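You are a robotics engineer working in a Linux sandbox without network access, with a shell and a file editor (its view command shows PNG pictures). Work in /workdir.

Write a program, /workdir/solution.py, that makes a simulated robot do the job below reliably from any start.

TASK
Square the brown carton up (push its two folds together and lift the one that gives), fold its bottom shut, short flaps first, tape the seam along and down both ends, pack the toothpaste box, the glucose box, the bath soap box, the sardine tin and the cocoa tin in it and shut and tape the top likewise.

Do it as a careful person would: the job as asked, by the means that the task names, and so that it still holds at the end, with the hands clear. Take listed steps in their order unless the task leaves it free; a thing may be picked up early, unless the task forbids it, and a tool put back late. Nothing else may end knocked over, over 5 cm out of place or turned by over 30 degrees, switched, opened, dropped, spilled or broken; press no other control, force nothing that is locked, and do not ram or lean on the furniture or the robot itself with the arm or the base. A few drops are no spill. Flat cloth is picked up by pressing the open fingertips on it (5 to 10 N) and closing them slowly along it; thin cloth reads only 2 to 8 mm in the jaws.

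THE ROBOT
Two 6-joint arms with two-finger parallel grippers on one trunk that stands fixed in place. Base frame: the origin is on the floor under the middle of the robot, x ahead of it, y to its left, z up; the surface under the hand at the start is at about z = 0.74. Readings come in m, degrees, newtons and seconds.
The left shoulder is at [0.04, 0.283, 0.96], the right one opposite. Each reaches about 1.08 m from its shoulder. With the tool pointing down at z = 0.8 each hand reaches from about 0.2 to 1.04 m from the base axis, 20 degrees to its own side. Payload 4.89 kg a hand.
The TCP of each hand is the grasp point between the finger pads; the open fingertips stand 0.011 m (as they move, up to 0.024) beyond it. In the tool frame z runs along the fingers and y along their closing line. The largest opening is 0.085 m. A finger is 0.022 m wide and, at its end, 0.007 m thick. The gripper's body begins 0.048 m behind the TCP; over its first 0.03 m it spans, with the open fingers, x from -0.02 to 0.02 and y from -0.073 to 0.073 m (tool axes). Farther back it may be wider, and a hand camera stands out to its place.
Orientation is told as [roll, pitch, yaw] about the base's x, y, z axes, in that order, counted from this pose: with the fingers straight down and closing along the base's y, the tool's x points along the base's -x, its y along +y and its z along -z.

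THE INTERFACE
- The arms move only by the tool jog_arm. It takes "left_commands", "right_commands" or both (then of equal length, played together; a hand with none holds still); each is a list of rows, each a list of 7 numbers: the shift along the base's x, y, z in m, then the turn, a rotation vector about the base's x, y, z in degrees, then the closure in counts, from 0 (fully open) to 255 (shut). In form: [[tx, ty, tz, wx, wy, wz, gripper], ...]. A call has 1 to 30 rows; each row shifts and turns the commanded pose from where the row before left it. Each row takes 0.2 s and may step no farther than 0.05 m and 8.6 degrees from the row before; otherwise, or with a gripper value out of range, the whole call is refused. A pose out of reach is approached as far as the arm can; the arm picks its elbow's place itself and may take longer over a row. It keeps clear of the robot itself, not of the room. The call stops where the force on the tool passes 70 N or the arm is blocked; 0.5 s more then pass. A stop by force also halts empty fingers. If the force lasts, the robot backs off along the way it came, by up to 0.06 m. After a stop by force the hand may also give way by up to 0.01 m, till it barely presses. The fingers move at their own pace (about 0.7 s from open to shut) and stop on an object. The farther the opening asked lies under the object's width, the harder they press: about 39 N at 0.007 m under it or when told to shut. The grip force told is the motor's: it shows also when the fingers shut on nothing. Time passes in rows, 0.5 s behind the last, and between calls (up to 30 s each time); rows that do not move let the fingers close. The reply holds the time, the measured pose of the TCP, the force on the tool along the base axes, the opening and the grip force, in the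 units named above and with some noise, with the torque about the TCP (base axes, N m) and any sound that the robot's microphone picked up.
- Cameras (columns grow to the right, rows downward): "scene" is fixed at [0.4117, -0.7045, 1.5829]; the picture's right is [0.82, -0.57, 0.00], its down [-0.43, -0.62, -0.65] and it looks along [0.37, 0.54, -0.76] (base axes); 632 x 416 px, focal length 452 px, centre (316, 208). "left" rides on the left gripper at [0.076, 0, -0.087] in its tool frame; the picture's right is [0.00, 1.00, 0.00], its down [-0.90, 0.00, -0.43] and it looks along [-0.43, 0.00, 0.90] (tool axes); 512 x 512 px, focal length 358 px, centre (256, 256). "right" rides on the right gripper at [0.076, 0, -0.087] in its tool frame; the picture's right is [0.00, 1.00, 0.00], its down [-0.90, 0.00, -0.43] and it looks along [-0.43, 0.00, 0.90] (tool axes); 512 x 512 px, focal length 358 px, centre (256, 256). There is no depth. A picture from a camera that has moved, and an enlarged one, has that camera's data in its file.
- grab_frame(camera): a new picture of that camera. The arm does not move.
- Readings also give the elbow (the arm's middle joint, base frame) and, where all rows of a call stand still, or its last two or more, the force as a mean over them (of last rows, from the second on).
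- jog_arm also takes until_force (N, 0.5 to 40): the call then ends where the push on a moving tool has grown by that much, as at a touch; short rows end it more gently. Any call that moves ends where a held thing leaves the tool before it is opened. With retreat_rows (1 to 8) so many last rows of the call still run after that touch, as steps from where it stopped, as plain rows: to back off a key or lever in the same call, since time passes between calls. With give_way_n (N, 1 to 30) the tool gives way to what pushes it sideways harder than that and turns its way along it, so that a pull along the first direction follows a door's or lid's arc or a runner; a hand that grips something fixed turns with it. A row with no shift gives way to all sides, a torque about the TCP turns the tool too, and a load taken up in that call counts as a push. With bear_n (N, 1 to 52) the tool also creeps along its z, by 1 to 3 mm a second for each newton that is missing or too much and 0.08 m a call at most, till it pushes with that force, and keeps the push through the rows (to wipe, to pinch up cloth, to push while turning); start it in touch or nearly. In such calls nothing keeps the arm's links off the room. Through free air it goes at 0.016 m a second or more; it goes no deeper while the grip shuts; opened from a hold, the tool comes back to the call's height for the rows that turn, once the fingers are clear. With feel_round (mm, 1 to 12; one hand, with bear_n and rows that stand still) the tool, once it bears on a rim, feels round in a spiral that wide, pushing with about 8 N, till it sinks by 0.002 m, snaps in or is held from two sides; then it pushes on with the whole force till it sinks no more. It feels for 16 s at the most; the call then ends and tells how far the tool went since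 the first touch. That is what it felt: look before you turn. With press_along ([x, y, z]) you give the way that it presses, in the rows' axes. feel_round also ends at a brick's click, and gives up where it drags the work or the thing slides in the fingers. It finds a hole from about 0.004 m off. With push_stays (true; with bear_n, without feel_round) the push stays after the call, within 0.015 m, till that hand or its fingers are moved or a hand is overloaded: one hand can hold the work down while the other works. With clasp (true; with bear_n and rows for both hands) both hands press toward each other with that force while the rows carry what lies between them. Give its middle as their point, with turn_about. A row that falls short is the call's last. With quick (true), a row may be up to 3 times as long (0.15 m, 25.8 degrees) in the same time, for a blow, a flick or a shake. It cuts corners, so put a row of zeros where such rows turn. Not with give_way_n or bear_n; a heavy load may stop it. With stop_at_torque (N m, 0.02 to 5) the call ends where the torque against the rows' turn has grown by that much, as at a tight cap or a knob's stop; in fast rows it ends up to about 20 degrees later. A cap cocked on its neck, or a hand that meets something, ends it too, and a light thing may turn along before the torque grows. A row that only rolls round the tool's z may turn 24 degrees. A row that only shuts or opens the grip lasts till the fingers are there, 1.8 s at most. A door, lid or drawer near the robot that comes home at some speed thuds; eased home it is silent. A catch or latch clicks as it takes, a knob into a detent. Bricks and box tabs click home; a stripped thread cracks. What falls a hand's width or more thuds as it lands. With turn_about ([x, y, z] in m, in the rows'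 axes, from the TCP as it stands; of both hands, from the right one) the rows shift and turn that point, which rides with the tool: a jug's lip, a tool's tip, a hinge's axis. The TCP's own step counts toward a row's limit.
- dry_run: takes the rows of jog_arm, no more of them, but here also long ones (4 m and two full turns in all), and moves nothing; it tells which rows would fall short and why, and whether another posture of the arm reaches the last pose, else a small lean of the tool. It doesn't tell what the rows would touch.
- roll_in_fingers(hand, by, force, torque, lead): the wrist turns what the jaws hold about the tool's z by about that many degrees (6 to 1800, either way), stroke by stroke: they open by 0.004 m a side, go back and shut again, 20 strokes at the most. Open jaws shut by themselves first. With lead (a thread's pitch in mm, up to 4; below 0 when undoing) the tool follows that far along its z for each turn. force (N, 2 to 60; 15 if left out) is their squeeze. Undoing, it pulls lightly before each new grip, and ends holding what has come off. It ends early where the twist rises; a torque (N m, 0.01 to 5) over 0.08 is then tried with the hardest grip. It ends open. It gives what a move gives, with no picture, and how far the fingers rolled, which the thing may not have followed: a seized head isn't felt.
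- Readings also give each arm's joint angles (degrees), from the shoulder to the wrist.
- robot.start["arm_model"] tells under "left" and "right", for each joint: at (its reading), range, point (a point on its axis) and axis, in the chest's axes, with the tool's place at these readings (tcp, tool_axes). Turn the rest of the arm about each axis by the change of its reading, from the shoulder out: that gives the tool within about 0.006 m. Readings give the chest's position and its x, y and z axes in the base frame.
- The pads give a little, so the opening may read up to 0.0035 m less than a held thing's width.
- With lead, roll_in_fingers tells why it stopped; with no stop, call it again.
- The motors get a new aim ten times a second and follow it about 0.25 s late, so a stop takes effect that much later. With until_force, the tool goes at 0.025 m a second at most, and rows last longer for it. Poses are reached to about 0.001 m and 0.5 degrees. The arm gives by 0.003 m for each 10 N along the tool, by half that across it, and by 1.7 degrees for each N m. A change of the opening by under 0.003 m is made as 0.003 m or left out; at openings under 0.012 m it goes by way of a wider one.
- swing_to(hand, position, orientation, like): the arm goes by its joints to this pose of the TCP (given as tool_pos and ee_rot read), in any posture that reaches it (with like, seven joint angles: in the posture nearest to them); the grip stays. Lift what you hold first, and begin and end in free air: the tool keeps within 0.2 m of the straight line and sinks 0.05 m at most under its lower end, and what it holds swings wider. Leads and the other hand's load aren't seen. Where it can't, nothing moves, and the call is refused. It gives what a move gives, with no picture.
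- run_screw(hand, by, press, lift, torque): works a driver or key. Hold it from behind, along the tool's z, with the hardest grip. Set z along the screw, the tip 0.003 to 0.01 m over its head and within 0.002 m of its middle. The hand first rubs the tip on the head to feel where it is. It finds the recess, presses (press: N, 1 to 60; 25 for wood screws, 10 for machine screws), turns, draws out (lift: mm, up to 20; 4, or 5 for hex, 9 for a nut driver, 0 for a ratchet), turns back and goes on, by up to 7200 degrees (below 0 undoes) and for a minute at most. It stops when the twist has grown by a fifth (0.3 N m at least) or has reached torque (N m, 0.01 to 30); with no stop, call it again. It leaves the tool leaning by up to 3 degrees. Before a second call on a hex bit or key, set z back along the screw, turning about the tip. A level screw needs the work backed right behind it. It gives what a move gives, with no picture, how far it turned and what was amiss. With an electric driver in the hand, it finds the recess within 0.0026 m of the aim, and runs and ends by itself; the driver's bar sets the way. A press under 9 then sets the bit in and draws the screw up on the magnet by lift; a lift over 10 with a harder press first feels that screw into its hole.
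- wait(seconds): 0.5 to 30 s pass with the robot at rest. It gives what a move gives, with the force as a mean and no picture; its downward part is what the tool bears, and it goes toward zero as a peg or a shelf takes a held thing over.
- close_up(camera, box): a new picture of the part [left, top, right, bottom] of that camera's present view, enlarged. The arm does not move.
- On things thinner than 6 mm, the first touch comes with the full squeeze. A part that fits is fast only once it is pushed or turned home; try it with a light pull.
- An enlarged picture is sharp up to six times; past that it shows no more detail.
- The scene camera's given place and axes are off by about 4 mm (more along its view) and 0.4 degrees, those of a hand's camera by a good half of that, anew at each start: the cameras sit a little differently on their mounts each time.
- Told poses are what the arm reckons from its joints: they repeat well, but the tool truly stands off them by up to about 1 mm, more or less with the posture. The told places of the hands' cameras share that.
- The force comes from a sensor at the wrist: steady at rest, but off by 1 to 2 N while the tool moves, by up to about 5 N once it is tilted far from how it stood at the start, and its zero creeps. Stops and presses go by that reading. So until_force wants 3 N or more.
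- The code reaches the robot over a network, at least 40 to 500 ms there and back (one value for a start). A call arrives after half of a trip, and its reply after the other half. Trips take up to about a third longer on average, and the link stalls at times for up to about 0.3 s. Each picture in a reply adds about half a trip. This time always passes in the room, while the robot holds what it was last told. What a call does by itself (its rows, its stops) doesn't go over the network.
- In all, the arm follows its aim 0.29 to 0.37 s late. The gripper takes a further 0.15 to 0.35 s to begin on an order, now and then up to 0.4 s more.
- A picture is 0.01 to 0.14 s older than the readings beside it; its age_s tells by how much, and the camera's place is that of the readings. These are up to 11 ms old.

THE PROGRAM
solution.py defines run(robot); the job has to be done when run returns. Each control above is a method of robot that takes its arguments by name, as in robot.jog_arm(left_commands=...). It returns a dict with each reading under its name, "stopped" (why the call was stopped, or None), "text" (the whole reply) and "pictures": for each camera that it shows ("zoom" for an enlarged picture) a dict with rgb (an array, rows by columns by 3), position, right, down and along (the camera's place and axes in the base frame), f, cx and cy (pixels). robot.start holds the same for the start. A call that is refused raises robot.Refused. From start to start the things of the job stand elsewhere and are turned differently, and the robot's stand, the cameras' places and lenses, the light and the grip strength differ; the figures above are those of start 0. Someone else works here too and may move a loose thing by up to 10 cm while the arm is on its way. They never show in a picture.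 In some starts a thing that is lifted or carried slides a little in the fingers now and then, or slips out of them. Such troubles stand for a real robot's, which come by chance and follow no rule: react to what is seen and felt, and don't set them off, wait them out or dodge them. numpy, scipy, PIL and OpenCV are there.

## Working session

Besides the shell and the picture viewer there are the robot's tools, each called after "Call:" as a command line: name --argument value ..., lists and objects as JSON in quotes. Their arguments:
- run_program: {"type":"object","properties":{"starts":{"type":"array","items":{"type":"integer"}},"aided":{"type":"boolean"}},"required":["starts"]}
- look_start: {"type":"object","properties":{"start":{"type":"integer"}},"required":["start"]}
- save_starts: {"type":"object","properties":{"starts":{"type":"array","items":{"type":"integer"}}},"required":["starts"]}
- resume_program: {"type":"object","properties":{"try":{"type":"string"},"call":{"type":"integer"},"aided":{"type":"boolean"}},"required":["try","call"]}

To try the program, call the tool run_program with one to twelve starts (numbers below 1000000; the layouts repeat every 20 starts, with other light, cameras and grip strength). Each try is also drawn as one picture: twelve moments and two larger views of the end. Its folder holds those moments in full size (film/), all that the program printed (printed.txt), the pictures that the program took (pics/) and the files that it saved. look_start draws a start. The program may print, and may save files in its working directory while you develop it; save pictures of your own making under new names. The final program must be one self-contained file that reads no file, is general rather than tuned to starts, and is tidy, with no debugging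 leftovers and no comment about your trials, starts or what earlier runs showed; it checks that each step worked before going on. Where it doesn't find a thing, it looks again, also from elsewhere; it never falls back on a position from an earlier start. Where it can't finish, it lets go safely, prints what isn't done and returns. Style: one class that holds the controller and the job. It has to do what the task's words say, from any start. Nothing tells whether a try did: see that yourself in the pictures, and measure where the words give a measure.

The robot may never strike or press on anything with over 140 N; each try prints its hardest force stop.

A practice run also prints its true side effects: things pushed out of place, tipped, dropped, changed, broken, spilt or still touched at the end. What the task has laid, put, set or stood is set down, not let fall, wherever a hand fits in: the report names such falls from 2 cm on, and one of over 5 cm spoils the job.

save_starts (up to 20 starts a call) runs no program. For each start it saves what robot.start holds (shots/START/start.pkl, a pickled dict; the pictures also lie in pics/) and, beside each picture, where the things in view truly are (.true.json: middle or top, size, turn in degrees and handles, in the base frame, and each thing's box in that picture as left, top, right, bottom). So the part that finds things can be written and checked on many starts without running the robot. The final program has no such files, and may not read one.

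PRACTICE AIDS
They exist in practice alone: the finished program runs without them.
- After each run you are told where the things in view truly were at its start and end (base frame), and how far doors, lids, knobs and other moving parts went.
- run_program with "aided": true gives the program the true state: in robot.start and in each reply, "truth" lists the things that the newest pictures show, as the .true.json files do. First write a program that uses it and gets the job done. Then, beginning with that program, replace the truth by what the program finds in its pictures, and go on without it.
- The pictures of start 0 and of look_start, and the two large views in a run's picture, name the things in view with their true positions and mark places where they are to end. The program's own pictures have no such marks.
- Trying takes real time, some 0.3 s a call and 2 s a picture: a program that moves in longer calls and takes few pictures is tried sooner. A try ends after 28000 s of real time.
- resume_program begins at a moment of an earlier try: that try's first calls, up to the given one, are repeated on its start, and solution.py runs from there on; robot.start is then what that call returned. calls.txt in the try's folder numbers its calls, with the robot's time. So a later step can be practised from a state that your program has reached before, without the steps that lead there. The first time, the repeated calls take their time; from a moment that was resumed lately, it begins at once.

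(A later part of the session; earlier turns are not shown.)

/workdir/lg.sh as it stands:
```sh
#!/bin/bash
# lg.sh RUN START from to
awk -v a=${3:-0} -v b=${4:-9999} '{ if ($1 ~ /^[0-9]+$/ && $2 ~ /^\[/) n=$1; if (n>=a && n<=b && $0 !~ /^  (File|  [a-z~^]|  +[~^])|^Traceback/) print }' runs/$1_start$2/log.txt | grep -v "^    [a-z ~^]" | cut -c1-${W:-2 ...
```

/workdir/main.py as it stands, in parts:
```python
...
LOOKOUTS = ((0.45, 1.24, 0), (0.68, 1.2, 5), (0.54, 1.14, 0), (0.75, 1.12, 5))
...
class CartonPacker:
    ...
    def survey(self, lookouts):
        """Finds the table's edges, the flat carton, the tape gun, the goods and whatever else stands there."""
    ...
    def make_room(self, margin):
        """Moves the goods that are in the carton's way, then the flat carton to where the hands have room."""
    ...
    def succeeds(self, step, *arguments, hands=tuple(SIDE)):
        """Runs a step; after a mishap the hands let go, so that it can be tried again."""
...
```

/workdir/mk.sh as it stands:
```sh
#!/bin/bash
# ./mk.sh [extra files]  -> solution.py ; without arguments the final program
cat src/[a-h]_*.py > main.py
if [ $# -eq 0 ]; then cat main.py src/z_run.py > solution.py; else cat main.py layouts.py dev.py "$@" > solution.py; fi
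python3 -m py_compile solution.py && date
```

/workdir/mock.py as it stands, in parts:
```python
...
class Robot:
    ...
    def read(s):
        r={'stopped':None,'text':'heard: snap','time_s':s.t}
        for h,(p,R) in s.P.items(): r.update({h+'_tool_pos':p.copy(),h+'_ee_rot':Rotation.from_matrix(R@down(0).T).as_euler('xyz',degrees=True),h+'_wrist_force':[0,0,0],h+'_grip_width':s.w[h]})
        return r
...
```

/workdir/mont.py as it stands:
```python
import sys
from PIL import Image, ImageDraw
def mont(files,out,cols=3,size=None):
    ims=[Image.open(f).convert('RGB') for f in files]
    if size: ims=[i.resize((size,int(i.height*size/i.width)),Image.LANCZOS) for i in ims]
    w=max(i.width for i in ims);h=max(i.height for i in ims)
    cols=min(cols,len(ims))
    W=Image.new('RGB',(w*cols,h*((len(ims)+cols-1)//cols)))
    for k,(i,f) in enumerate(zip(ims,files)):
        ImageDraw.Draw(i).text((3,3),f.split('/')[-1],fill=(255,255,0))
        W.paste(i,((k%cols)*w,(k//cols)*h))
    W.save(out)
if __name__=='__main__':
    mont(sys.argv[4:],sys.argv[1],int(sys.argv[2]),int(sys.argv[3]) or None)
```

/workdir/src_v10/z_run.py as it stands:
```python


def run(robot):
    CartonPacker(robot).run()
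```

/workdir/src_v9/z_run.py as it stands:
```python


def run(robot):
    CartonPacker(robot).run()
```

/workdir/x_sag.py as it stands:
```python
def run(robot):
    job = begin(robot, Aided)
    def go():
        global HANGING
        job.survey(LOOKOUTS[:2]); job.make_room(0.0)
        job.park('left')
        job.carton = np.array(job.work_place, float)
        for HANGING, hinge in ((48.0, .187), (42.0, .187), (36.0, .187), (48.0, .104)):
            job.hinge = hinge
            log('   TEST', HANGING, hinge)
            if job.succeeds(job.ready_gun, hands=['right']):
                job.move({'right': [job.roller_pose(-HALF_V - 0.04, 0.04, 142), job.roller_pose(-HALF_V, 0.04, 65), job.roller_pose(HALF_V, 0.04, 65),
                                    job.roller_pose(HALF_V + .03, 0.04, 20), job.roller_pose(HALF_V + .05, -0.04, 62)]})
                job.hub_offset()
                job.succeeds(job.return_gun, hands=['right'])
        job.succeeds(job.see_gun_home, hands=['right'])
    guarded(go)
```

```bash
cd /workdir; for s in 100 112 225 233 1; do echo "== $s"; grep -E "TEST|hub|MISHAP|STOP|reach|##" runs/053_start$s/log.txt | grep -v "touch" | cut -c1-170; grep -m1 -oE "M[0-9.]+ g[0-9]+" runs/053_start$s/log.txt; done; W=170 ./lg.sh 053 228 0 20 | tail -12
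```

```text
== 100
14 [32] lower_good:1261 L(790,60,766) F(0.2,0.2,1.5) w52 STOP row 1 (left hand): the force on the tool changed by as much as w  C(796,-198,742)y-4t0 lw=2
24 [59] lower_good:1261 L(710,159,780) F(0.4,0.1,1.6) w53 STOP row 1 (left hand): the force on the tool changed by as much as w  C(796,-198,742)y-4t0 lw=2
   TEST 48.0 0.187
   hub [ 1.1  2.6 -1.1] sag 0.0
   hub [ 1.9  2.6 -3.9] sag 0.0
   hub [-0.4  2.2 -4. ] sag 2.2
   hub [ 4.9  3.4 -1.6] sag 3.8
64 [159] return_gun:1040 R(808,-648,780) F(-1.5,-1.3,0.6) w22 M0.39 g20 STOP row 1 (right hand): the force on the tool changed by as much as   C(759,-169,742)y0t0
   TEST 42.0 0.187
   hub [ 0.9  2.6 -2.5] sag 0.0
   hub [ 1.9  2.7 -5.4] sag 0.0
   hub [-0.5  2.6 -5.6] sag 2.3
   hub [-1.2  3.8 -2.6] sag 4.1
84 [218] return_gun:1040 R(808,-648,781) F(-1.0,-1.4,-2.4) w22 M0.41 g20 STOP row 1 (right hand): the force on the tool changed by as much as   C(759,-169,742)y0t0
   TEST 36.0 0.187
   hub [ 0.7  2.2 -1.5] sag 0.0
   hub [ 1.8  2.8 -5.2] sag 0.0
   hub [-0.7  2.5 -3.8] sag 2.8
   hub [ 1.8  3.2 -2. ] sag 4.1
104 [275] return_gun:1040 R(808,-649,781) F(-1.4,-0.6,-1.7) w22 M0.23 g20 STOP row 1 (right hand): the force on the tool changed by as much as   C(759,-169,742)y0t0
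   TEST 48.0 0.104
   hub [ 1.   2.4 -1.1] sag 0.0
   hub [ 1.6  2.3 -3.1] sag 0.0
   hub [-0.6  2.3 -3.7] sag 1.5
   hub [ 3.6  3.5 -2.7] sag 2.9
124 [333] return_gun:1040 R(808,-648,780) F(-1.3,-1.5,0.3) w22 M0.43 g20 STOP row 1 (right hand): the force on the tool changed by as much as   C(759,-169,742)y0t0
M0.41 g20
== 112
   TEST 48.0 0.187
   hub [ 0.4  2.2 -0.5] sag 0.0
   hub [ 0.2  2.7 -1.1] sag 0.0
   hub [1.3 1.3 2.4] sag 0.4
   hub [ 1.5  2.2 -0.5] sag -1.5
44 [90] return_gun:1040 R(672,-564,780) F(-0.3,-0.4,-0.6) w22 M0.13 g21 STOP row 1 (right hand): the force on the tool changed by as much as   C(596,-177,742)y6t0 lw=2
   TEST 42.0 0.187
   hub [ 1.5  2.4 -1.3] sag 0.0
   hub [ 1.   2.9 -1.5] sag 0.0
   hub [2.6 1.2 1.3] sag 0.1
   hub [ 2.5  2.3 -1.1] sag -1.5
64 [141] return_gun:1040 R(671,-564,782) F(0.5,0.6,-1.9) w22 M0.14 g21 STOP row 1 (right hand): the force on the tool changed by as much as   C(596,-177,742)y6t0 lw=2
   TEST 36.0 0.187
   hub [ 0.7  2.2 -2.7] sag 0.0
   hub [ 0.2  2.8 -2.5] sag 0.0
   hub [ 1.8  1.2 -0.3] sag -0.3
   hub [ 1.6  2.  -2.3] sag -1.8
84 [193] return_gun:1040 R(672,-563,782) F(1.3,0.0,-2.4) w22 M0.14 g21 STOP row 1 (right hand): the force on the tool changed by as much as   C(596,-177,742)y6t0 lw=2
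   TEST 48.0 0.104
   hub [ 0.5  2.5 -0.9] sag 0.0
   hub [ 0.3  2.8 -1.4] sag 0.0
   hub [1.6 1.4 2.1] sag 0.3
   hub [ 1.2  2.4 -1.2] sag -1.5
104 [245] return_gun:1040 R(671,-564,781) F(0.6,1.2,-1.0) w22 M0.18 g21 STOP row 1 (right hand): the force on the tool changed by as much as   C(596,-177,742)y6t0 lw=2
M0.16 g21
== 225
   TEST 48.0 0.187
   hub [ 1.2  1.3 -7.7] sag 0.0
   hub [ 0.7  1.4 -7.1] sag 0.0
   hub [ 2.4  1.6 -4.4] sag -0.5
   hub [ 2.7  2.1 -8.2] sag -2.5
29 [77] return_gun:1040 R(695,-574,782) F(-1.0,-0.4,-1.9) w22 M0.22 g25 STOP row 1 (right hand): the force on the tool changed by as much as   C(605,-84,742)y-6t0
   TEST 42.0 0.187
   hub [ 1.4  1.2 -6.9] sag 0.0
   hub [ 0.4  1.6 -6.4] sag 0.0
   hub [ 2.7  1.3 -3.5] sag -0.5
   hub [ 9.2  2.1 -7.1] sag -2.6
49 [131] return_gun:1040 R(694,-574,780) F(-0.2,-0.2,-1.0) w22 M0.16 g26 STOP row 1 (right hand): the force on the tool changed by as much as   C(605,-84,742)y-6t0
   TEST 36.0 0.187
   hub [ 2.1  1.4 -5.9] sag 0.0
   hub [ 1.5  1.5 -6. ] sag 0.0
   hub [ 2.9  1.2 -3. ] sag -0.1
   hub [ 3.1  1.7 -6.2] sag -1.9
69 [184] return_gun:1040 R(695,-574,781) F(-1.2,0.3,-0.5) w22 M0.18 g26 STOP row 1 (right hand): the force on the tool changed by as much as   C(605,-84,742)y-6t0
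   TEST 48.0 0.104
   hub [ 1.2  1.6 -6.4] sag 0.0
   hub [ 1.4  1.9 -6.9] sag 0.0
   hub [ 2.5  1.3 -2. ] sag 0.4
   hub [ 3.   1.8 -6.9] sag -2.4
89 [238] return_gun:1040 R(694,-575,781) F(-0.7,-0.3,-1.4) w22 M0.12 g25 STOP row 1 (right hand): the force on the tool changed by as much as   C(605,-84,742)y-6t0
M0.07 g26
== 233
   TEST 48.0 0.187
   hub [ 1.7  1.9 -1.5] sag 0.0
   hub [ 1.   2.6 -0.1] sag 0.0
   hub [ 1.1  0.3 -2.7] sag -1.2
   hub [ 5.3  0.9 -2.7] sag -0.4
29 [76] return_gun:1040 R(565,-520,780) F(-0.9,1.4,-2.8) w22 M0.26 g30 STOP row 1 (right hand): the force on the tool changed by as much as   C(637,-110,742)y-23t0
   TEST 42.0 0.187
   hub [ 1.2  2.  -2.4] sag 0.0
   hub [ 0.4  2.4 -1.7] sag 0.0
   hub [ 0.3 -0.1 -2.7] sag -0.7
   hub [-0.5  0.9 -3.1] sag -0.7
49 [128] return_gun:1040 R(566,-521,781) F(-0.9,1.5,-3.4) w22 M0.25 g30 STOP row 1 (right hand): the force on the tool changed by as much as   C(637,-110,742)y-23t0
   TEST 36.0 0.187
   hub [ 1.2  2.  -3.2] sag 0.0
   hub [ 1.   2.2 -1.5] sag 0.0
   hub [ 1.   0.2 -3.8] sag -1.2
   hub [-0.2  1.2 -4.2] sag -0.8
69 [180] return_gun:1040 R(566,-521,782) F(-1.8,1.5,-2.5) w22 M0.43 g30 STOP row 1 (right hand): the force on the tool changed by as much as   C(637,-110,742)y-23t0
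   TEST 48.0 0.104
   hub [ 1.2  2.  -2.7] sag 0.0
   hub [ 0.5  2.5 -1.8] sag 0.0
   hub [ 0.4  0.  -3.4] sag -0.8
   hub [-0.4  0.9 -3.8] sag -0.5
89 [232] return_gun:1040 R(565,-520,781) F(-0.7,1.8,-2.2) w22 M0.21 g30 STOP row 1 (right hand): the force on the tool changed by as much as   C(637,-110,742)y-23t0
M0.17 g29
== 1
   TEST 48.0 0.187
   hub [ 2.9  0.9 -1.8] sag 0.0
   hub [ 3.1  1.  -2.2] sag 0.0
   hub [3.1 1.5 2.4] sag 0.3
   hub [ 4.1  3.  -2.7] sag -2.6
44 [95] return_gun:1040 R(758,-563,782) F(-0.4,0.6,-4.4) w22 M0.17 g38 STOP row 1 (right hand): the force on the tool changed by as much as   C(698,-166,742)y-23t0
   TEST 42.0 0.187
   hub [ 2.   0.7 -0.9] sag 0.0
   hub [ 2.2  1.3 -1.1] sag 0.0
   hub [2.8 1.8 3.4] sag 0.2
   hub [ 4.4  3.3 -1.1] sag -2.7
64 [150] return_gun:1040 R(759,-564,781) F(0.0,0.2,-3.7) w22 M0.18 g38 STOP row 1 (right hand): the force on the tool changed by as much as   C(698,-166,742)y-23t0
   TEST 36.0 0.187
   hub [ 2.1  0.9 -1.9] sag 0.0
   hub [ 2.3  1.2 -2.5] sag 0.0
   hub [2.5 1.7 1.5] sag 0.5
   hub [ 2.9  3.2 -1.4] sag -1.9
84 [202] return_gun:1040 R(759,-564,782) F(-1.1,0.7,-2.7) w22 M0.26 g38 STOP row 1 (right hand): the force on the tool changed by as much as   C(698,-166,742)y-23t0
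   TEST 48.0 0.104
   hub [ 1.6  1.  -1.1] sag 0.0
   hub [ 1.5  1.3 -1.9] sag 0.0
   hub [2.2 2.  2.9] sag 0.5
   hub [ 3.3  3.  -1.8] sag -2.2
104 [257] return_gun:1040 R(758,-564,781) F(-0.1,0.5,-4.0) w22 M0.17 g38 STOP row 1 (right hand): the force on the tool changed by as much as   C(698,-166,742)y-23t0
M0.11 g38
   thing glucose box [ 0.6568  0.1709 78.9854]  q0.99 (-0,1,-0) on
   thing bath soap box [  0.6783   0.0335 -28.6228]  q1.00 (1,-1,-1) on
   thing sardine tin [   0.7828    0.2233 -104.1526]  q1.00 (2,1,1) on
   thing cocoa tin [   0.7952    0.1163 -143.73  ]  q1.00 (3,0,0) on
7 [18] approach_good:1234 L(678,33,887) F(0.5,0.1,0.9) w82  C(779,-161,742)y13t0 lw=2
   thing bath soap box [  0.6789   0.0345 -28.0082]  q1.00 (2,-1,-0) on
9 [23] take_good:1247 L(679,34,799) F(0.0,0.0,0.8) w74  C(779,-161,742)y13t0 lw=2
10 [26] take_good:1247 L(679,34,765) F(-0.4,-0.4,1.1) w74  C(779,-161,742)y13t0 lw=2
11 [28] take_good:1249 L(679,35,765) F(0.1,0.2,0.6) w52  C(779,-161,742)y13t0 lw=2
12 [30] take_good:1255 L(679,35,844) F(-0.2,-0.1,-0.3) w42 STOP row 4 (left hand): the held thing left the tool; the commanded p  C(779,-161,742)y13t0 lw=2
RuntimeError: stopped in row 4 (left hand): the held thing left the tool; the commanded pose is now the measured one
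```

```bash
cd /workdir; python3 - <<'EOF'
s=open('x_sag.py').read()
s=s.replace("        job.survey(LOOKOUTS[:2]); job.make_room(0.0)\n","        for k in range(4):\n            if job.succeeds(job.survey, LOOKOUTS[:2]) and job.succeeds(job.make_room, 0.0): break\n")
s=s.replace("((48.0, .187), (42.0, .187), (36.0, .187), (48.0, .104))","((48.0, .187), (42.0, .187), (55.0, .187), (48.0, .104))")
open('x_sag.py','w').write(s)
EOF
./mk.sh x_sag.py
```

```text
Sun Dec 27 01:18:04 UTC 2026
```

Call:
run_program --starts '[228,70]' --aided true

```text
start 228: the program ran to its end; ended at 292 s after 111 calls; force stops 0; side effects: none; picture: runs/054_start228/film.png
truly, at the start (base frame, m): brown carton middle [0.779, -0.161, 0.742], turned -77.0 degrees; toothpaste box middle [0.887, 0.098, 0.757], turned 68.0 degrees; brown carton inside top [0.735, -0.171, 0.828], turned -77.0 degrees; glucose box middle [0.657, 0.17, 0.76], turned -101.0 degrees; bath soap box middle [0.677, 0.035, 0.756], turned 152.0 degrees; sardine tin middle [0.781, 0.222, 0.753], turned 75.0 degrees; cocoa tin middle [0.792, 0.116, 0.762], turned -1.0 degrees; brown carton front bottom flap middle [0.687, -0.182, 0.742], turned to 0.0 degrees (shut 90.0, open 0.0); brown carton back bottom flap middle [0.725, -0.348, 0.752], turned to 0.0 degrees (shut 90.0, open 0.0); brown carton left bottom flap middle [0.683, -0.147, 0.749], turned to 0.0 degrees (shut 90.0, open 0.0); brown carton left wall middle [0.771, -0.127, 0.749], turned to 2.0 degrees (shut 90.0, open 0.0); brown carton back wall middle [0.817, -0.327, 0.752], turned to 178.0 degrees (shut 90.0, open 0.0); brown carton left top flap middle [0.858, -0.107, 0.749], turned to 0.0 degrees (shut 90.0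, open 0.0); brown carton front top flap middle [0.87, -0.14, 0.742], turned to 0.0 degrees (shut 90.0, open 0.0); brown carton back top flap middle [0.908, -0.306, 0.752], turned to 0.0 degrees (shut 90.0, open 0.0); red tape gun middle [0.729, -0.546, 0.769], turned 26.0 degrees
truly, at the end (base frame, m): brown carton middle [0.782, -0.134, 0.742], turned -88.0 degrees; toothpaste box middle [0.887, 0.098, 0.757], turned 68.0 degrees; brown carton inside top [0.737, -0.136, 0.828], turned -88.0 degrees; glucose box middle [0.657, 0.17, 0.76], turned -101.0 degrees; bath soap box middle [0.684, 0.281, 0.756], turned 152.0 degrees; sardine tin middle [0.781, 0.222, 0.753], turned 75.0 degrees; cocoa tin middle [0.792, 0.116, 0.762], turned -1.0 degrees; red tape gun middle [0.735, -0.543, 0.769], turned 26.0 degrees; brown carton right bottom flap middle [0.701, -0.342, 0.745], turned to 0.0 degrees (shut 90.0, open 0.0); brown carton right wall middle [0.791, -0.339, 0.745], turned to 2.0 degrees (shut 90.0, open 0.0); brown carton back bottom flap middle [0.695, -0.307, 0.752], turned to 0.0 degrees (shut 90.0, open 0.0); brown carton back wall middle [0.789, -0.303, 0.752], turned to 178.0 degrees (shut 90.0, open 0.0); brown carton right top flap middle [0.881, -0.335, 0.745], turned to 0.0 degrees (shut 90.0, open 0.0); brown carton back top flap middle [0.883, -0.3, 0.752], turned to 0.0 degrees (shut 90.0, open 0.0)
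truly, parts that move: brown carton front bottom flap turns from 90 (shut) to 0 (open) degrees: 0 at the start, 0 to 0.1 on the way, 0.1 at the end; brown carton back bottom flap turns from 90 (shut) to 0 (open) degrees: 0 at the start, 0 to 0 on the way, 0 at the end; brown carton left bottom flap turns from 90 (shut) to 0 (open) degrees: 0 at the start, 0 to 0 on the way, 0 at the end; brown carton left wall turns from 90 (shut) to 0 (open) degrees: 2 at the start, 2 to 2 on the way, 2 at the end; brown carton back wall turns from 90 (shut) to 0 (open) degrees: 178 at the start, 178 to 178 on the way, 178 at the end; brown carton left top flap turns from 90 (shut) to 0 (open) degrees: 0 at the start, 0 to 0 on the way, 0 at the end; brown carton front top flap turns from 90 (shut) to 0 (open) degrees: 0 at the start, 0 to 0 on the way, 0 at the end; brown carton back top flap turns from 90 (shut) to 0 (open) degrees: 0 at the start, 0 to 0 on the way, 0 at the end
Mishap: stopped in row 9 (right hand): the held thing left the tool; the commanded pose is now the measured one

start 70: the program ran to its end; ended at 251 s after 95 calls; force stops 0; side effects: none; picture: runs/054_start70/film.png
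truly, at the start (base frame, m): toothpaste box middle [0.647, 0.103, 0.757], turned -85.0 degrees; brown carton inside top [0.497, -0.156, 0.828], turned -94.0 degrees; glucose box middle [0.499, 0.227, 0.76], turned 82.0 degrees; bath soap box middle [0.505, 0.051, 0.756], turned 88.0 degrees; sardine tin middle [0.74, 0.091, 0.753], turned 102.0 degrees; cocoa tin middle [0.426, 0.048, 0.762], turned -108.0 degrees; brown carton back wall middle [0.531, -0.329, 0.752], turned to 178.0 degrees (shut 90.0, open 0.0); brown carton back bottom flap middle [0.437, -0.323, 0.752], turned to 0.0 degrees (shut 90.0, open 0.0); brown carton right wall middle [0.529, -0.364, 0.745], turned to 2.0 degrees (shut 90.0, open 0.0); brown carton right bottom flap middle [0.439, -0.358, 0.745], turned to -0.0 degrees (shut 90.0, open 0.0); brown carton front bottom flap middle [0.448, -0.153, 0.742], turned to 0.0 degrees (shut 90.0, open 0.0); brown carton back top flap middle [0.625, -0.335, 0.752], turned to 0.0 degrees (shut 90.0, open 0.0); brown carton left wall middle [0.544, -0.124, 0.749], turned to 2.0 degrees (shut 90.0, open 0.0); brown carton left bottom flap middle [0.454, -0.118, 0.749], turned to 0.0 degrees (shut 90.0, open 0.0); brown carton right top flap middle [0.618, -0.37, 0.745], turned to -0.0 degrees (shut 90.0, open 0.0); brown carton front top flap middle [0.635, -0.165, 0.742], turned to 0.0 degrees (shut 90.0, open 0.0)
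truly, at the end (base frame, m): brown carton middle [0.542, -0.159, 0.742], turned -94.0 degrees; toothpaste box middle [0.647, 0.103, 0.757], turned -85.0 degrees; brown carton inside top [0.497, -0.156, 0.828], turned -94.0 degrees; glucose box middle [0.499, 0.227, 0.76], turned 82.0 degrees; bath soap box middle [0.505, 0.051, 0.756], turned 88.0 degrees; sardine tin middle [0.74, 0.091, 0.753], turned 102.0 degrees; cocoa tin middle [0.426, 0.048, 0.762], turned -108.0 degrees; red tape gun middle [0.622, -0.584, 0.769], turned 26.0 degrees; brown carton right top flap middle [0.618, -0.37, 0.745], turned to -0.0 degrees (shut 90.0, open 0.0); brown carton right wall middle [0.529, -0.364, 0.745], turned to 2.0 degrees (shut 90.0, open 0.0); brown carton back top flap middle [0.625, -0.335, 0.752], turned to 0.0 degrees (shut 90.0, open 0.0); brown carton back wall middle [0.531, -0.329, 0.752], turned to 178.0 degrees (shut 90.0, open 0.0); brown carton back bottom flap middle [0.437, -0.323, 0.752], turned to 0.0 degrees (shut 90.0, open 0.0)
truly, parts that move: brown carton back wall turns from 90 (shut) to 0 (open) degrees: 178 at the start, 178 to 178 on the way, 178 at the end; brown carton back bottom flap turns from 90 (shut) to 0 (open) degrees: 0 at the start, 0 to 0 on the way, 0 at the end; brown carton right wall turns from 90 (shut) to 0 (open) degrees: 2 at the start, 2 to 2 on the way, 2 at the end; brown carton right bottom flap turns from 90 (shut) to 0 (open) degrees: -0 at the start, -0 to -0 on the way, -0 at the end; brown carton front bottom flap turns from 90 (shut) to 0 (open) degrees: 0 at the start, 0 to 0 on the way, 0 at the end; brown carton back top flap turns from 90 (shut) to 0 (open) degrees: 0 at the start, 0 to 0 on the way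, 0 at the end; brown carton left wall turns from 90 (shut) to 0 (open) degrees: 2 at the start, 2 to 2 on the way, 2 at the end; brown carton left bottom flap turns from 90 (shut) to 0 (open) degrees: 0 at the start, 0 to 0 on the way, 0 at the end
Mishap: stopped in row 6 (right hand): the held thing left the tool; the commanded pose is now the measured one
```

```bash
cd /workdir; for s in 228 70; do echo "== $s"; grep -E "TEST|hub|MISHAP|STOP|reach|##" runs/054_start$s/log.txt | grep -v "touch" | cut -c1-170; grep -m1 -oE "M[0-9.]+ g[0-9]+" runs/054_start$s/log.txt; done; W=170 ./lg.sh 054 228 7 14 | tail -12; cat src/c_motion.py
```

```text
== 228
14 [34] lower_good:1261 L(686,280,766) F(0.2,-0.3,2.1) w52 STOP row 1 (left hand): the force on the tool changed by as much as w  C(779,-161,742)y13t0 lw=2
   TEST 48.0 0.187
   hub [ 1.7  2.1 -6.2] sag 0.0
44 [95] take_gun:993 R(726,-566,904) F(-1.0,0.5,-0.4) w0 STOP row 9 (right hand): the held thing left the tool; the commanded   C(782,-134,742)y2t0
   MISHAP RuntimeError('stopped in row 9 (right hand): the held thing left the tool; the commanded pose is now the measured one')
   TEST 42.0 0.187
   hub [ 2.4  2.2 -6.6] sag 0.0
   hub [  4.1   2.7 -11.4] sag 0.0
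   hub [ 3.1  1.7 -2.3] sag 3.8
   hub [ 4.8  2.9 -7.4] sag 1.0
67 [165] return_gun:1040 R(694,-582,781) F(-0.9,0.0,-0.3) w22 M0.12 g22 STOP row 1 (right hand): the force on the tool changed by as much as   C(782,-134,742)y2t0
   TEST 55.0 0.187
   hub [ 2.3  2.1 -7.9] sag 0.0
   hub [  4.2   2.2 -12. ] sag 0.0
   hub [ 3.5  1.7 -2.3] sag 3.4
   hub [ 4.7  3.1 -8.4] sag -0.3
87 [227] return_gun:1040 R(696,-582,782) F(-0.8,0.3,-1.1) w22 M0.04 g22 STOP row 1 (right hand): the force on the tool changed by as much as   C(782,-134,742)y2t0
   TEST 48.0 0.104
   hub [ 2.5  1.9 -6.8] sag 0.0
   hub [  3.4   1.6 -11.2] sag 0.0
   hub [ 3.8  2.  -2. ] sag 3.3
   hub [ 4.9  2.4 -7.4] sag 0.3
107 [286] return_gun:1040 R(695,-582,782) F(-0.2,0.4,-1.0) w22 M0.19 g22 STOP row 1 (right hand): the force on the tool changed by as much as   C(782,-134,742)y2t0
M0.22 g22
== 70
   TEST 48.0 0.187
   hub [0.5 4.5 4.2] sag 0.0
   hub [0.1 4.4 4.8] sag 0.0
   hub [0.9 2.8 3.2] sag -0.5
   hub [-1.1  2.5  3.6] sag 0.3
29 [80] return_gun:1040 R(593,-617,780) F(0.2,1.2,1.9) w22 M0.22 g21 STOP row 1 (right hand): the force on the tool changed by as much as   C(542,-159,742)y-4t0
   TEST 42.0 0.187
   hub [0.6 4.  3.3] sag 0.0
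   hub [-0.5  4.2  4.3] sag 0.0
   hub [0.6 2.6 2.1] sag -1.0
   hub [3.6 2.9 2.4] sag -0.2
49 [132] return_gun:1040 R(592,-618,781) F(0.4,1.1,-1.3) w22 M0.23 g21 STOP row 1 (right hand): the force on the tool changed by as much as   C(542,-159,742)y-4t0
   TEST 55.0 0.187
   hub [1.  4.  2.7] sag 0.0
   hub [0.6 5.  3.3] sag 0.0
   hub [1.2 2.5 1. ] sag -0.5
   hub [-0.8  3.   2.6] sag 0.7
68 [181] return_gun:1037 R(593,-617,972) F(-1.8,-0.4,-1.3) w0 STOP row 6 (right hand): the held thing left the tool; the commanded   C(542,-159,742)y-4t0
   MISHAP RuntimeError('stopped in row 6 (right hand): the held thing left the tool; the commanded pose is now the measured one')
   TEST 48.0 0.104
   hub [1.3 4.  2.7] sag 0.0
   hub [0.1 4.8 4. ] sag 0.0
   hub [1.1 2.6 1.2] sag -1.2
   hub [-0.9  2.9  2.1] sag -0.2
91 [246] return_gun:1040 R(593,-618,782) F(0.5,1.2,-2.4) w22 M0.12 g21 STOP row 1 (right hand): the force on the tool changed by as much as   C(542,-159,742)y-4t0
M0.15 g20
7 [16] approach_good:1234 L(679,34,886) F(0.1,0.5,0.6) w82  C(779,-161,742)y13t0 lw=2
   thing bath soap box [  0.6787   0.0346 -28.4586]  q1.00 (2,-0,-0) on
9 [22] take_good:1247 L(679,35,800) F(-0.4,-0.2,-0.2) w74  C(779,-161,742)y13t0 lw=2
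10 [24] take_good:1247 L(679,35,766) F(-0.3,-0.1,0.8) w74  C(779,-161,742)y13t0 lw=2
11 [27] take_good:1249 L(679,35,766) F(0.0,-0.4,0.9) w52  C(779,-161,742)y13t0 lw=2
12 [29] take_good:1255 L(679,35,844) F(0.3,0.1,-0.7) w52  C(779,-161,742)y13t0 lw=2
13 [32] move_good:1315 L(685,280,801) F(0.7,0.6,-1.2) w52  C(779,-161,742)y13t0 lw=2
14 [34] lower_good:1261 L(686,280,766) F(0.2,-0.3,2.1) w52 STOP row 1 (left hand): the force on the tool changed by as much as w  C(779,-161,742)y13t0 lw=2
class CartonPacker:
    """The controller and the job. A step that cannot go on raises RuntimeError."""

    def __init__(self, robot):
        self.robot = robot
        self.reading = dict(robot.start)
        self.aim = {hand: (*self.measured(hand), OPEN) for hand in SIDE}
        self.sounds = ""
        self.near_edge = self.left_edge = None
        self.fixed = np.zeros((0, 2))
        self.places = {}
        self.posture = dict.fromkeys([GUN, *GOODS], 0)
        self.stage, self.carton, self.work_place = "flat", None, None
        self.hinge, self.creased = None, set()
        self.taken = {}
        self.gun_home = self.hub_at_grasp = None
        self.sag = 0.0

    # ---------------------------------------------------------------- arms

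    def measured(self, hand):
        rotation = Rotation.from_euler("xyz", self.reading[hand + "_ee_rot"], degrees=True).as_matrix()
        return np.array(self.reading[hand + "_tool_pos"]), rotation @ down(0)

    def force(self, hand):
        return np.array(self.reading[hand + "_wrist_force"])

    def width(self, hand):
        return self.reading[hand + "_grip_width"]

    def cut_up(self, ways, step, sweep):
        """The hands' ways in steps that they take together, each no longer than that (m, degrees)."""
        steps = {hand: [self.aim[hand]] for hand in ways}
        for goals in zip(*ways.values()):
            legs = {hand: [np.append(pose[0], lean_and_heading(pose[1])) for pose in (steps[hand][-1], goal)]
                    for hand, goal in zip(ways, goals)}
            changes = [end - start for start, end in legs.values()]
            count = max(max(np.linalg.norm(change[:3]) / step, (np.hypot(*change[3:5]) + abs(change[5])) / sweep)
                        for change in changes)
            for hand, goal in zip(ways, goals):
                steps[hand] += [(state[:3], turn([*state[3:5], 0], 1.0) @ down(state[5]), goal[2])
                                for state in np.linspace(*legs[hand], max(1, int(np.ceil(count - 1e-6))) + 1)[1:]]
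        return {hand: poses[1:] for hand, poses in steps.items()}

    def rows(self, hand, poses):
        """The rows for jog_arm that take a hand through these poses."""
        return [[*map(float, pose[0] - last[0]), *map(float, Rotation.from_matrix(pose[1] @ last[1].T).as_rotvec(degrees=True)),
                 int(np.interp(pose[2], [0, 0.02, 0.038, OPEN], [255, 200, 140, 0]))]
                for last, pose in zip([self.aim[hand]] + poses, poses)]

    def move(self, ways, step=0.045, sweep=8.4, guard=None):
        """Takes each hand through its list of poses. With a guard (N), tells whether it ended at a touch."""
        if any(overreach(hand, way[-1]) > 0.01 for hand, way in ways.items()):
            raise RuntimeError("a pose is out of reach")
        ways = {hand: [within_reach(hand, pose) for pose in way] for hand, way in self.cut_up(ways, step, sweep).items()}
        options = {"until_force": guard} if guard else {}
        gripping = [hand for hand in SIDE if self.aim[hand][2] == SHUT and self.width(hand) > 0.0015]
        while any(ways.values()):
            ways = self.cut_up(ways, min(1.1 * step, 0.049), sweep)
            reply = self.robot.jog_arm(**{hand + "_commands": self.rows(hand, way[:30]) for hand, way in ways.items()}, **options)
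            self.reading.update(reply)
            self.sounds += " ".join(re.findall(r"heard:.*", reply["text"]))
            stop = reply["stopped"] or "".join(re.findall(r".*out of reach.*", reply["text"]))
            row, short = re.search(r"row (\d+)", stop), re.search(r"short by ([\d.]+) m and ([\d.]+) deg", stop)
            begun = int(row[1]) if row else 30
            self.aim.update({hand: way[:begun][-1] for hand, way in ways.items()})
            if stop:
                self.aim.update({hand: (*self.measured(hand), self.aim[hand][2]) for hand in (SIDE if reply["stopped"] else ways)})
                if guard and "as much as was asked" in stop:
                    return True
                if "left the tool" in stop and not any(hand + " hand" in stop for hand in gripping):
                    begun = min(begun, *map(len, ways.values())) - 1
                elif not short or float(short[1]) > 0.01 or float(short[2]) > 4:
                    raise RuntimeError(stop)
            ways = {hand: way[begun:] for hand, way in ways.items()}
        return False

    def fly(self, ways, **pace):
        """A move that ends in free air, as near as the arms reach; there the aims are set right by the readings."""
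        self.move({hand: way[:-1] + [within_reach(hand, way[-1])] for hand, way in ways.items()}, **pace)
        for hand in ways:
            self.aim[hand] = (*self.measured(hand), self.aim[hand][2])

    def travel(self, goals, height=TRAVEL_HEIGHT):
        """Up to that height, across and down to a pose in free air; straight there if the hand is all but there."""
        ways = {}
        for hand, goal in goals.items():
            start = self.aim[hand]
            near = np.linalg.norm(goal[0] - start[0]) + 0.1 * np.linalg.norm(goal[1] - start[1]) < 0.04
            ways[hand] = [goal if near else shifted(pose, Z * max(0.0, height - pose[0][2])) for pose in (start, goal)] + [goal]
        self.fly(ways)

    def set_opening(self, hand, opening):
        self.taken.pop(hand, None)
        self.move({hand: [shifted(self.aim[hand], 0, opening)]})

    def press(self, directions, force, farthest, rest=None):
        """Steps the hands along their directions till each pushes with that force; gives the ways gone."""
        rest = rest or {hand: self.force(hand) for hand in directions}
        gone = dict.fromkeys(directions, 0.0)
        while max(gone.values()) < farthest:
            missing = {hand: force - (rest[hand] - self.force(hand)) @ way for hand, way in directions.items()}
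            if max(missing.values()) < 0.15 * force:
                return gone
            steps = {hand: float(np.clip(missing[hand] / STIFFNESS, 0.0, 0.004)) for hand in directions}
            self.move({hand: [shifted(self.aim[hand], steps[hand] * way)] for hand, way in directions.items()})
            gone = {hand: gone[hand] + steps[hand] for hand in gone}
        raise RuntimeError("nothing is where a hand should press")

    def park(self, *hands):
        self.travel({hand: (np.array([0.45, 0.35 if hand == "left" else -0.62, TRAVEL_HEIGHT]), down(0), OPEN)
                     for hand in hands})

    def picture(self, camera, **options):
        return read_view(self.robot.grab_frame(camera=camera)["pictures"][camera], self.width(camera), **options)
```

```bash
cd /workdir; cat runs/052_start225/printed.txt; wc -l runs/052_start225/calls.txt; head -5 runs/052_start225/calls.txt | cut -c1-300; grep -n -i -E "stop|left the" runs/052_start225/calls.txt | cut -c1-200 | head -40
```

```text
Mishap: the tape gun has slid in the fingers
Mishap: stopped in row 5 (right hand): the held thing left the tool; the commanded pose is now the measured one
Mishap: nothing is where a hand should press
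Mishap: stopped in row 4 (left hand): the held thing left the tool; the commanded pose is now the measured one
The carton is packed and taped.
474 runs/052_start225/calls.txt
1 3.0 s jog_arm
2 3.2 s grab_frame
3 3.6 s grab_frame
4 6.3 s jog_arm
5 6.5 s grab_frame
```

```bash
cd /workdir; ls runs/052_start225/ runs/052_start225/film runs/052_start225/pics | head -130 | tr '\n' ' '; grep -n grab runs/052_start225/calls.txt | awk -F: '{print $2}' | awk '{printf "%s@%s ",$1,$2}'
```

```text
runs/052_start225/: calls.txt film film.png pics printed.txt solution.py  runs/052_start225/film: 00_0s.png 01_36s.png 02_63s.png 03_101s.png 04_149s.png 05_242s.png 06_313s.png 07_440s.png 08_615s.png 09_807s.png 10_900s.png 11_1014s.png  runs/052_start225/pics: 000_left.json 000_left.png 000_right.json 000_right.png 000_scene.json 000_scene.png 002_left.json 002_left.png 003_right.json 003_right.png 006_left.json 006_left.png 007_right.json 007_right.png 010_left.json 010_left.png 011_right.json 011_right.png 036_left.json 036_left.png 037_right.json 037_right.png 050_left.json 050_left.png 051_right.json 051_right.png 081_right.json 081_right.png 085_right.json 085_right.png 090_right.json 090_right.png 092_right.json 092_right.png 096_right.json 096_right.png 110_right.json 110_right.png 112_right.json 112_right.png 116_right.json 116_right.png 119_right.json 119_right.png 126_right.json 126_right.png 128_right.json 128_right.png 133_right.json 133_right.png 135_right.json 135_right.png 138_right.json 138_right.png 176_right.json 176_right.png 178_right.json 178_right.png 180_right.json 180_right.png 183_right.json 183_right.png 185_right.json 185_right.png 195_right.json 195_right.png 197_right.json 197_right.png 200_right.json 200_right.png 204_right.json 204_right.png 206_right.json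 206_right.png 213_right.json 213_right.png 216_left.json 216_left.png 217_right.json 217_right.png 229_right.json 229_right.png 233_right.json 233_right.png 237_right.json 237_right.png 239_right.json 239_right.png 242_right.json 242_right.png 305_right.json 305_right.png 308_left.json 308_left.png 309_right.json 309_right.png 320_left.json 320_left.png 321_right.json 321_right.png 331_left.json 331_left.png 332_right.json 332_right.png 335_left.json 335_left.png 342_right.json 2@3.2 3@3.6 5@6.5 6@6.8 8@15.0 9@15.3 28@49.6 29@50.0 39@70.8 40@71.1 62@122.1 65@132.7 69@138.5 71@141.4 74@150.6 85@205.5 87@208.7 91@214.7 93@217.7 99@230.2 101@236.7 105@242.6 107@245.8 110@255.2 144@321.7 146@325.6 148@329.0 150@332.6 152@337.2 161@367.0 163@372.8 165@374.6 169@380.7 171@383.5 177@396.2 180@407.3 181@407.6 192@433.1 195@443.7 199@449.7 201@452.6 204@461.9 263@558.5 266@569.5 267@569.9 277@589.3 278@589.6 288@608.9 289@609.2 291@615.6 298@630.5 304@650.8 311@665.9 317@685.5 324@700.1 331@721.0 341@744.3 342@744.6 344@748.5 346@752.8 353@767.4 360@788.3 367@802.8 373@822.8 374@823.2 396@873.5 399@884.4 403@890.2 405@893.2 408@902.8 469@997.8 472@1008.3 473@1008.7 
```

View /workdir/runs/052_start225/film.png

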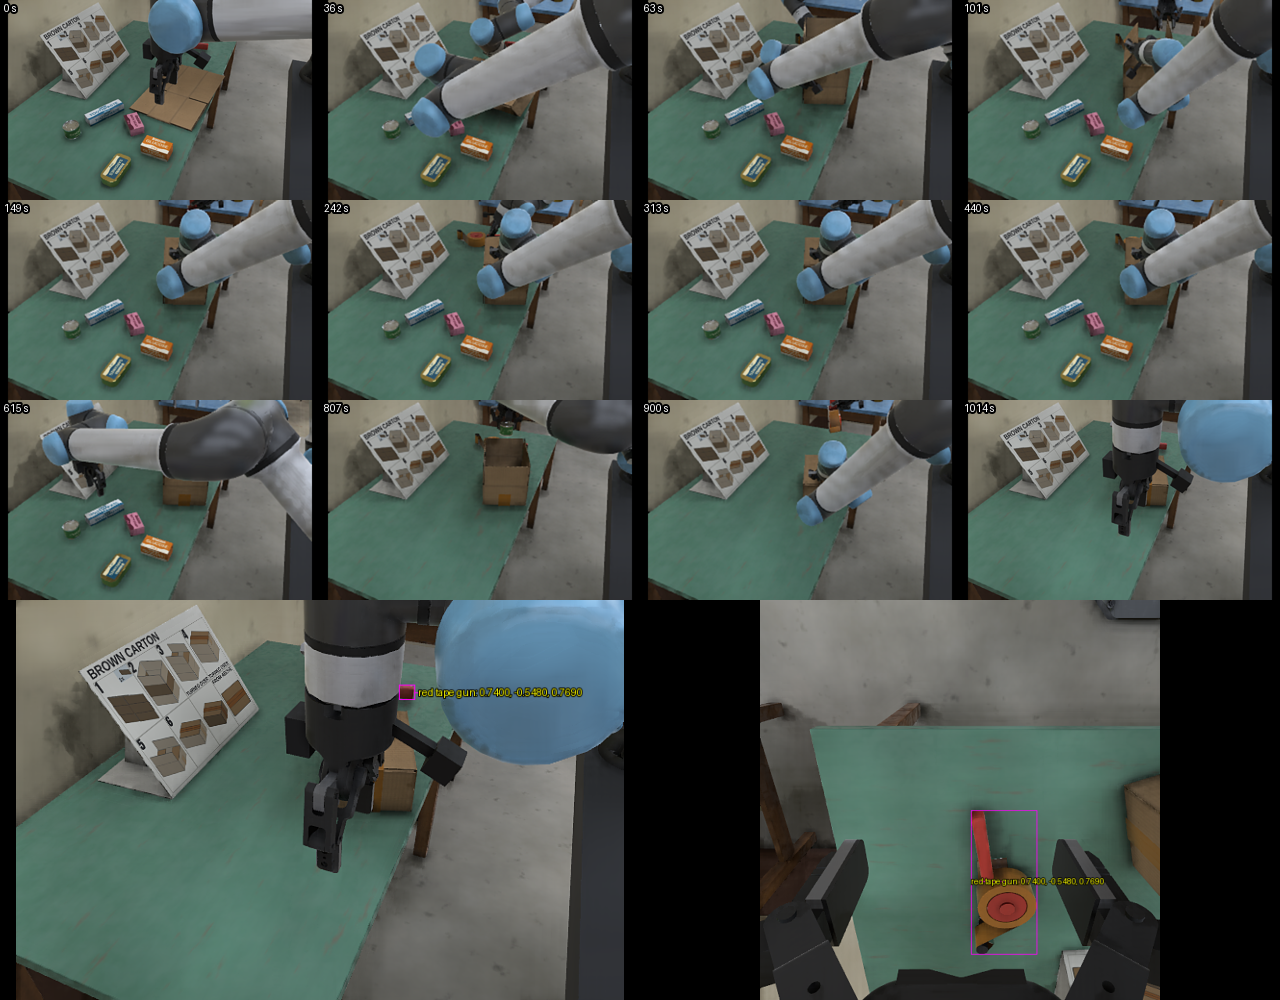

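```bash
cd /workdir; sed -n 108,147p runs/052_start225/calls.txt | awk '{printf "%s:%.1f ", $1, $2-p; p=$2}'; echo; sed -n 203,250p runs/052_start225/calls.txt | awk '{printf "%s:%.1f ", $1, $2-p; p=$2}'; echo; cd runs/052_start225/pics; python3 ../../../mont.py ../../../tmp/m.png 4 400 133_right.png 135_right.png 138_right.png 176_right.png 213_right.png 216_left.png 217_right.png 229_right.png
```

```text
108:252.8 109:2.3 110:0.1 111:1.3 112:1.1 113:1.1 114:1.0 115:1.3 116:1.1 117:1.0 118:1.1 119:1.0 120:1.1 121:1.1 122:1.2 123:1.3 124:1.2 125:1.3 126:4.7 127:1.0 128:1.2 129:1.1 130:1.0 131:1.1 132:1.1 133:1.0 134:1.1 135:1.1 136:1.0 137:1.1 138:1.5 139:22.6 140:1.5 141:1.5 142:1.6 143:4.0 144:0.1 145:3.7 146:0.2 147:3.3 
203:461.8 204:0.1 205:1.7 206:1.0 207:1.1 208:1.1 209:1.0 210:1.1 211:1.1 212:1.0 213:1.1 214:1.3 215:1.3 216:1.2 217:1.3 218:5.6 219:1.1 220:1.1 221:1.0 222:1.3 223:1.5 224:1.4 225:1.5 226:3.9 227:1.0 228:1.1 229:1.0 230:1.1 231:1.5 232:1.5 233:1.4 234:1.4 235:1.5 236:3.5 237:1.2 238:1.1 239:1.1 240:1.0 241:1.1 242:1.0 243:1.1 244:1.3 245:1.0 246:1.1 247:1.1 248:1.0 249:1.1 250:1.2 
```

View /workdir/tmp/m.png

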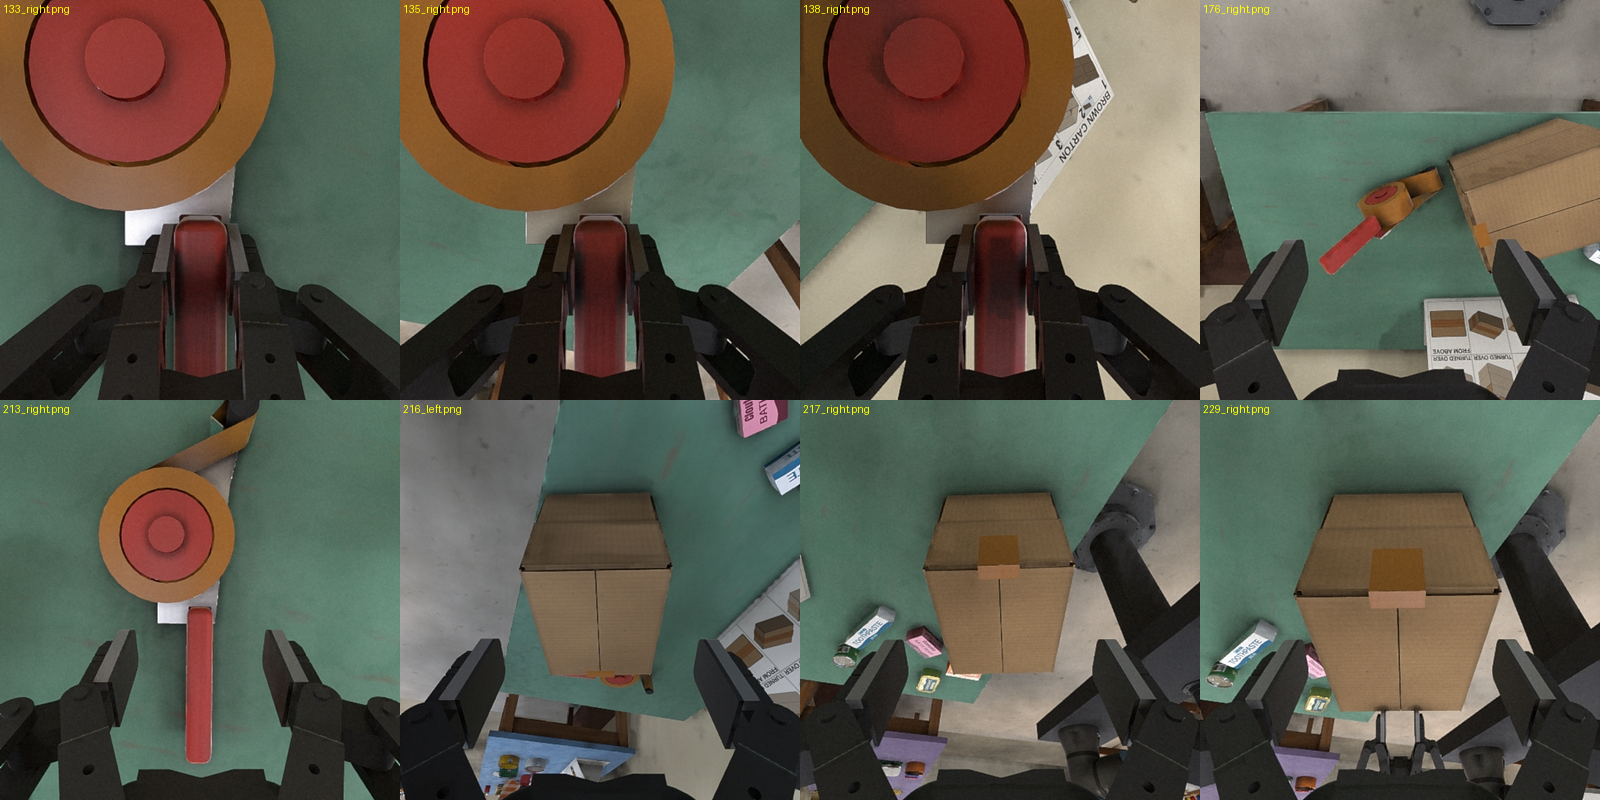

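```bash
cd /workdir; ./mk.sh; cp solution.py final_v3.py; rm -rf src_v11; cp -r src src_v11; md5sum solution.py
```

```text
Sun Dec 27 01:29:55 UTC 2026
2c12def8a94185e55196b053314e9a94  solution.py
```

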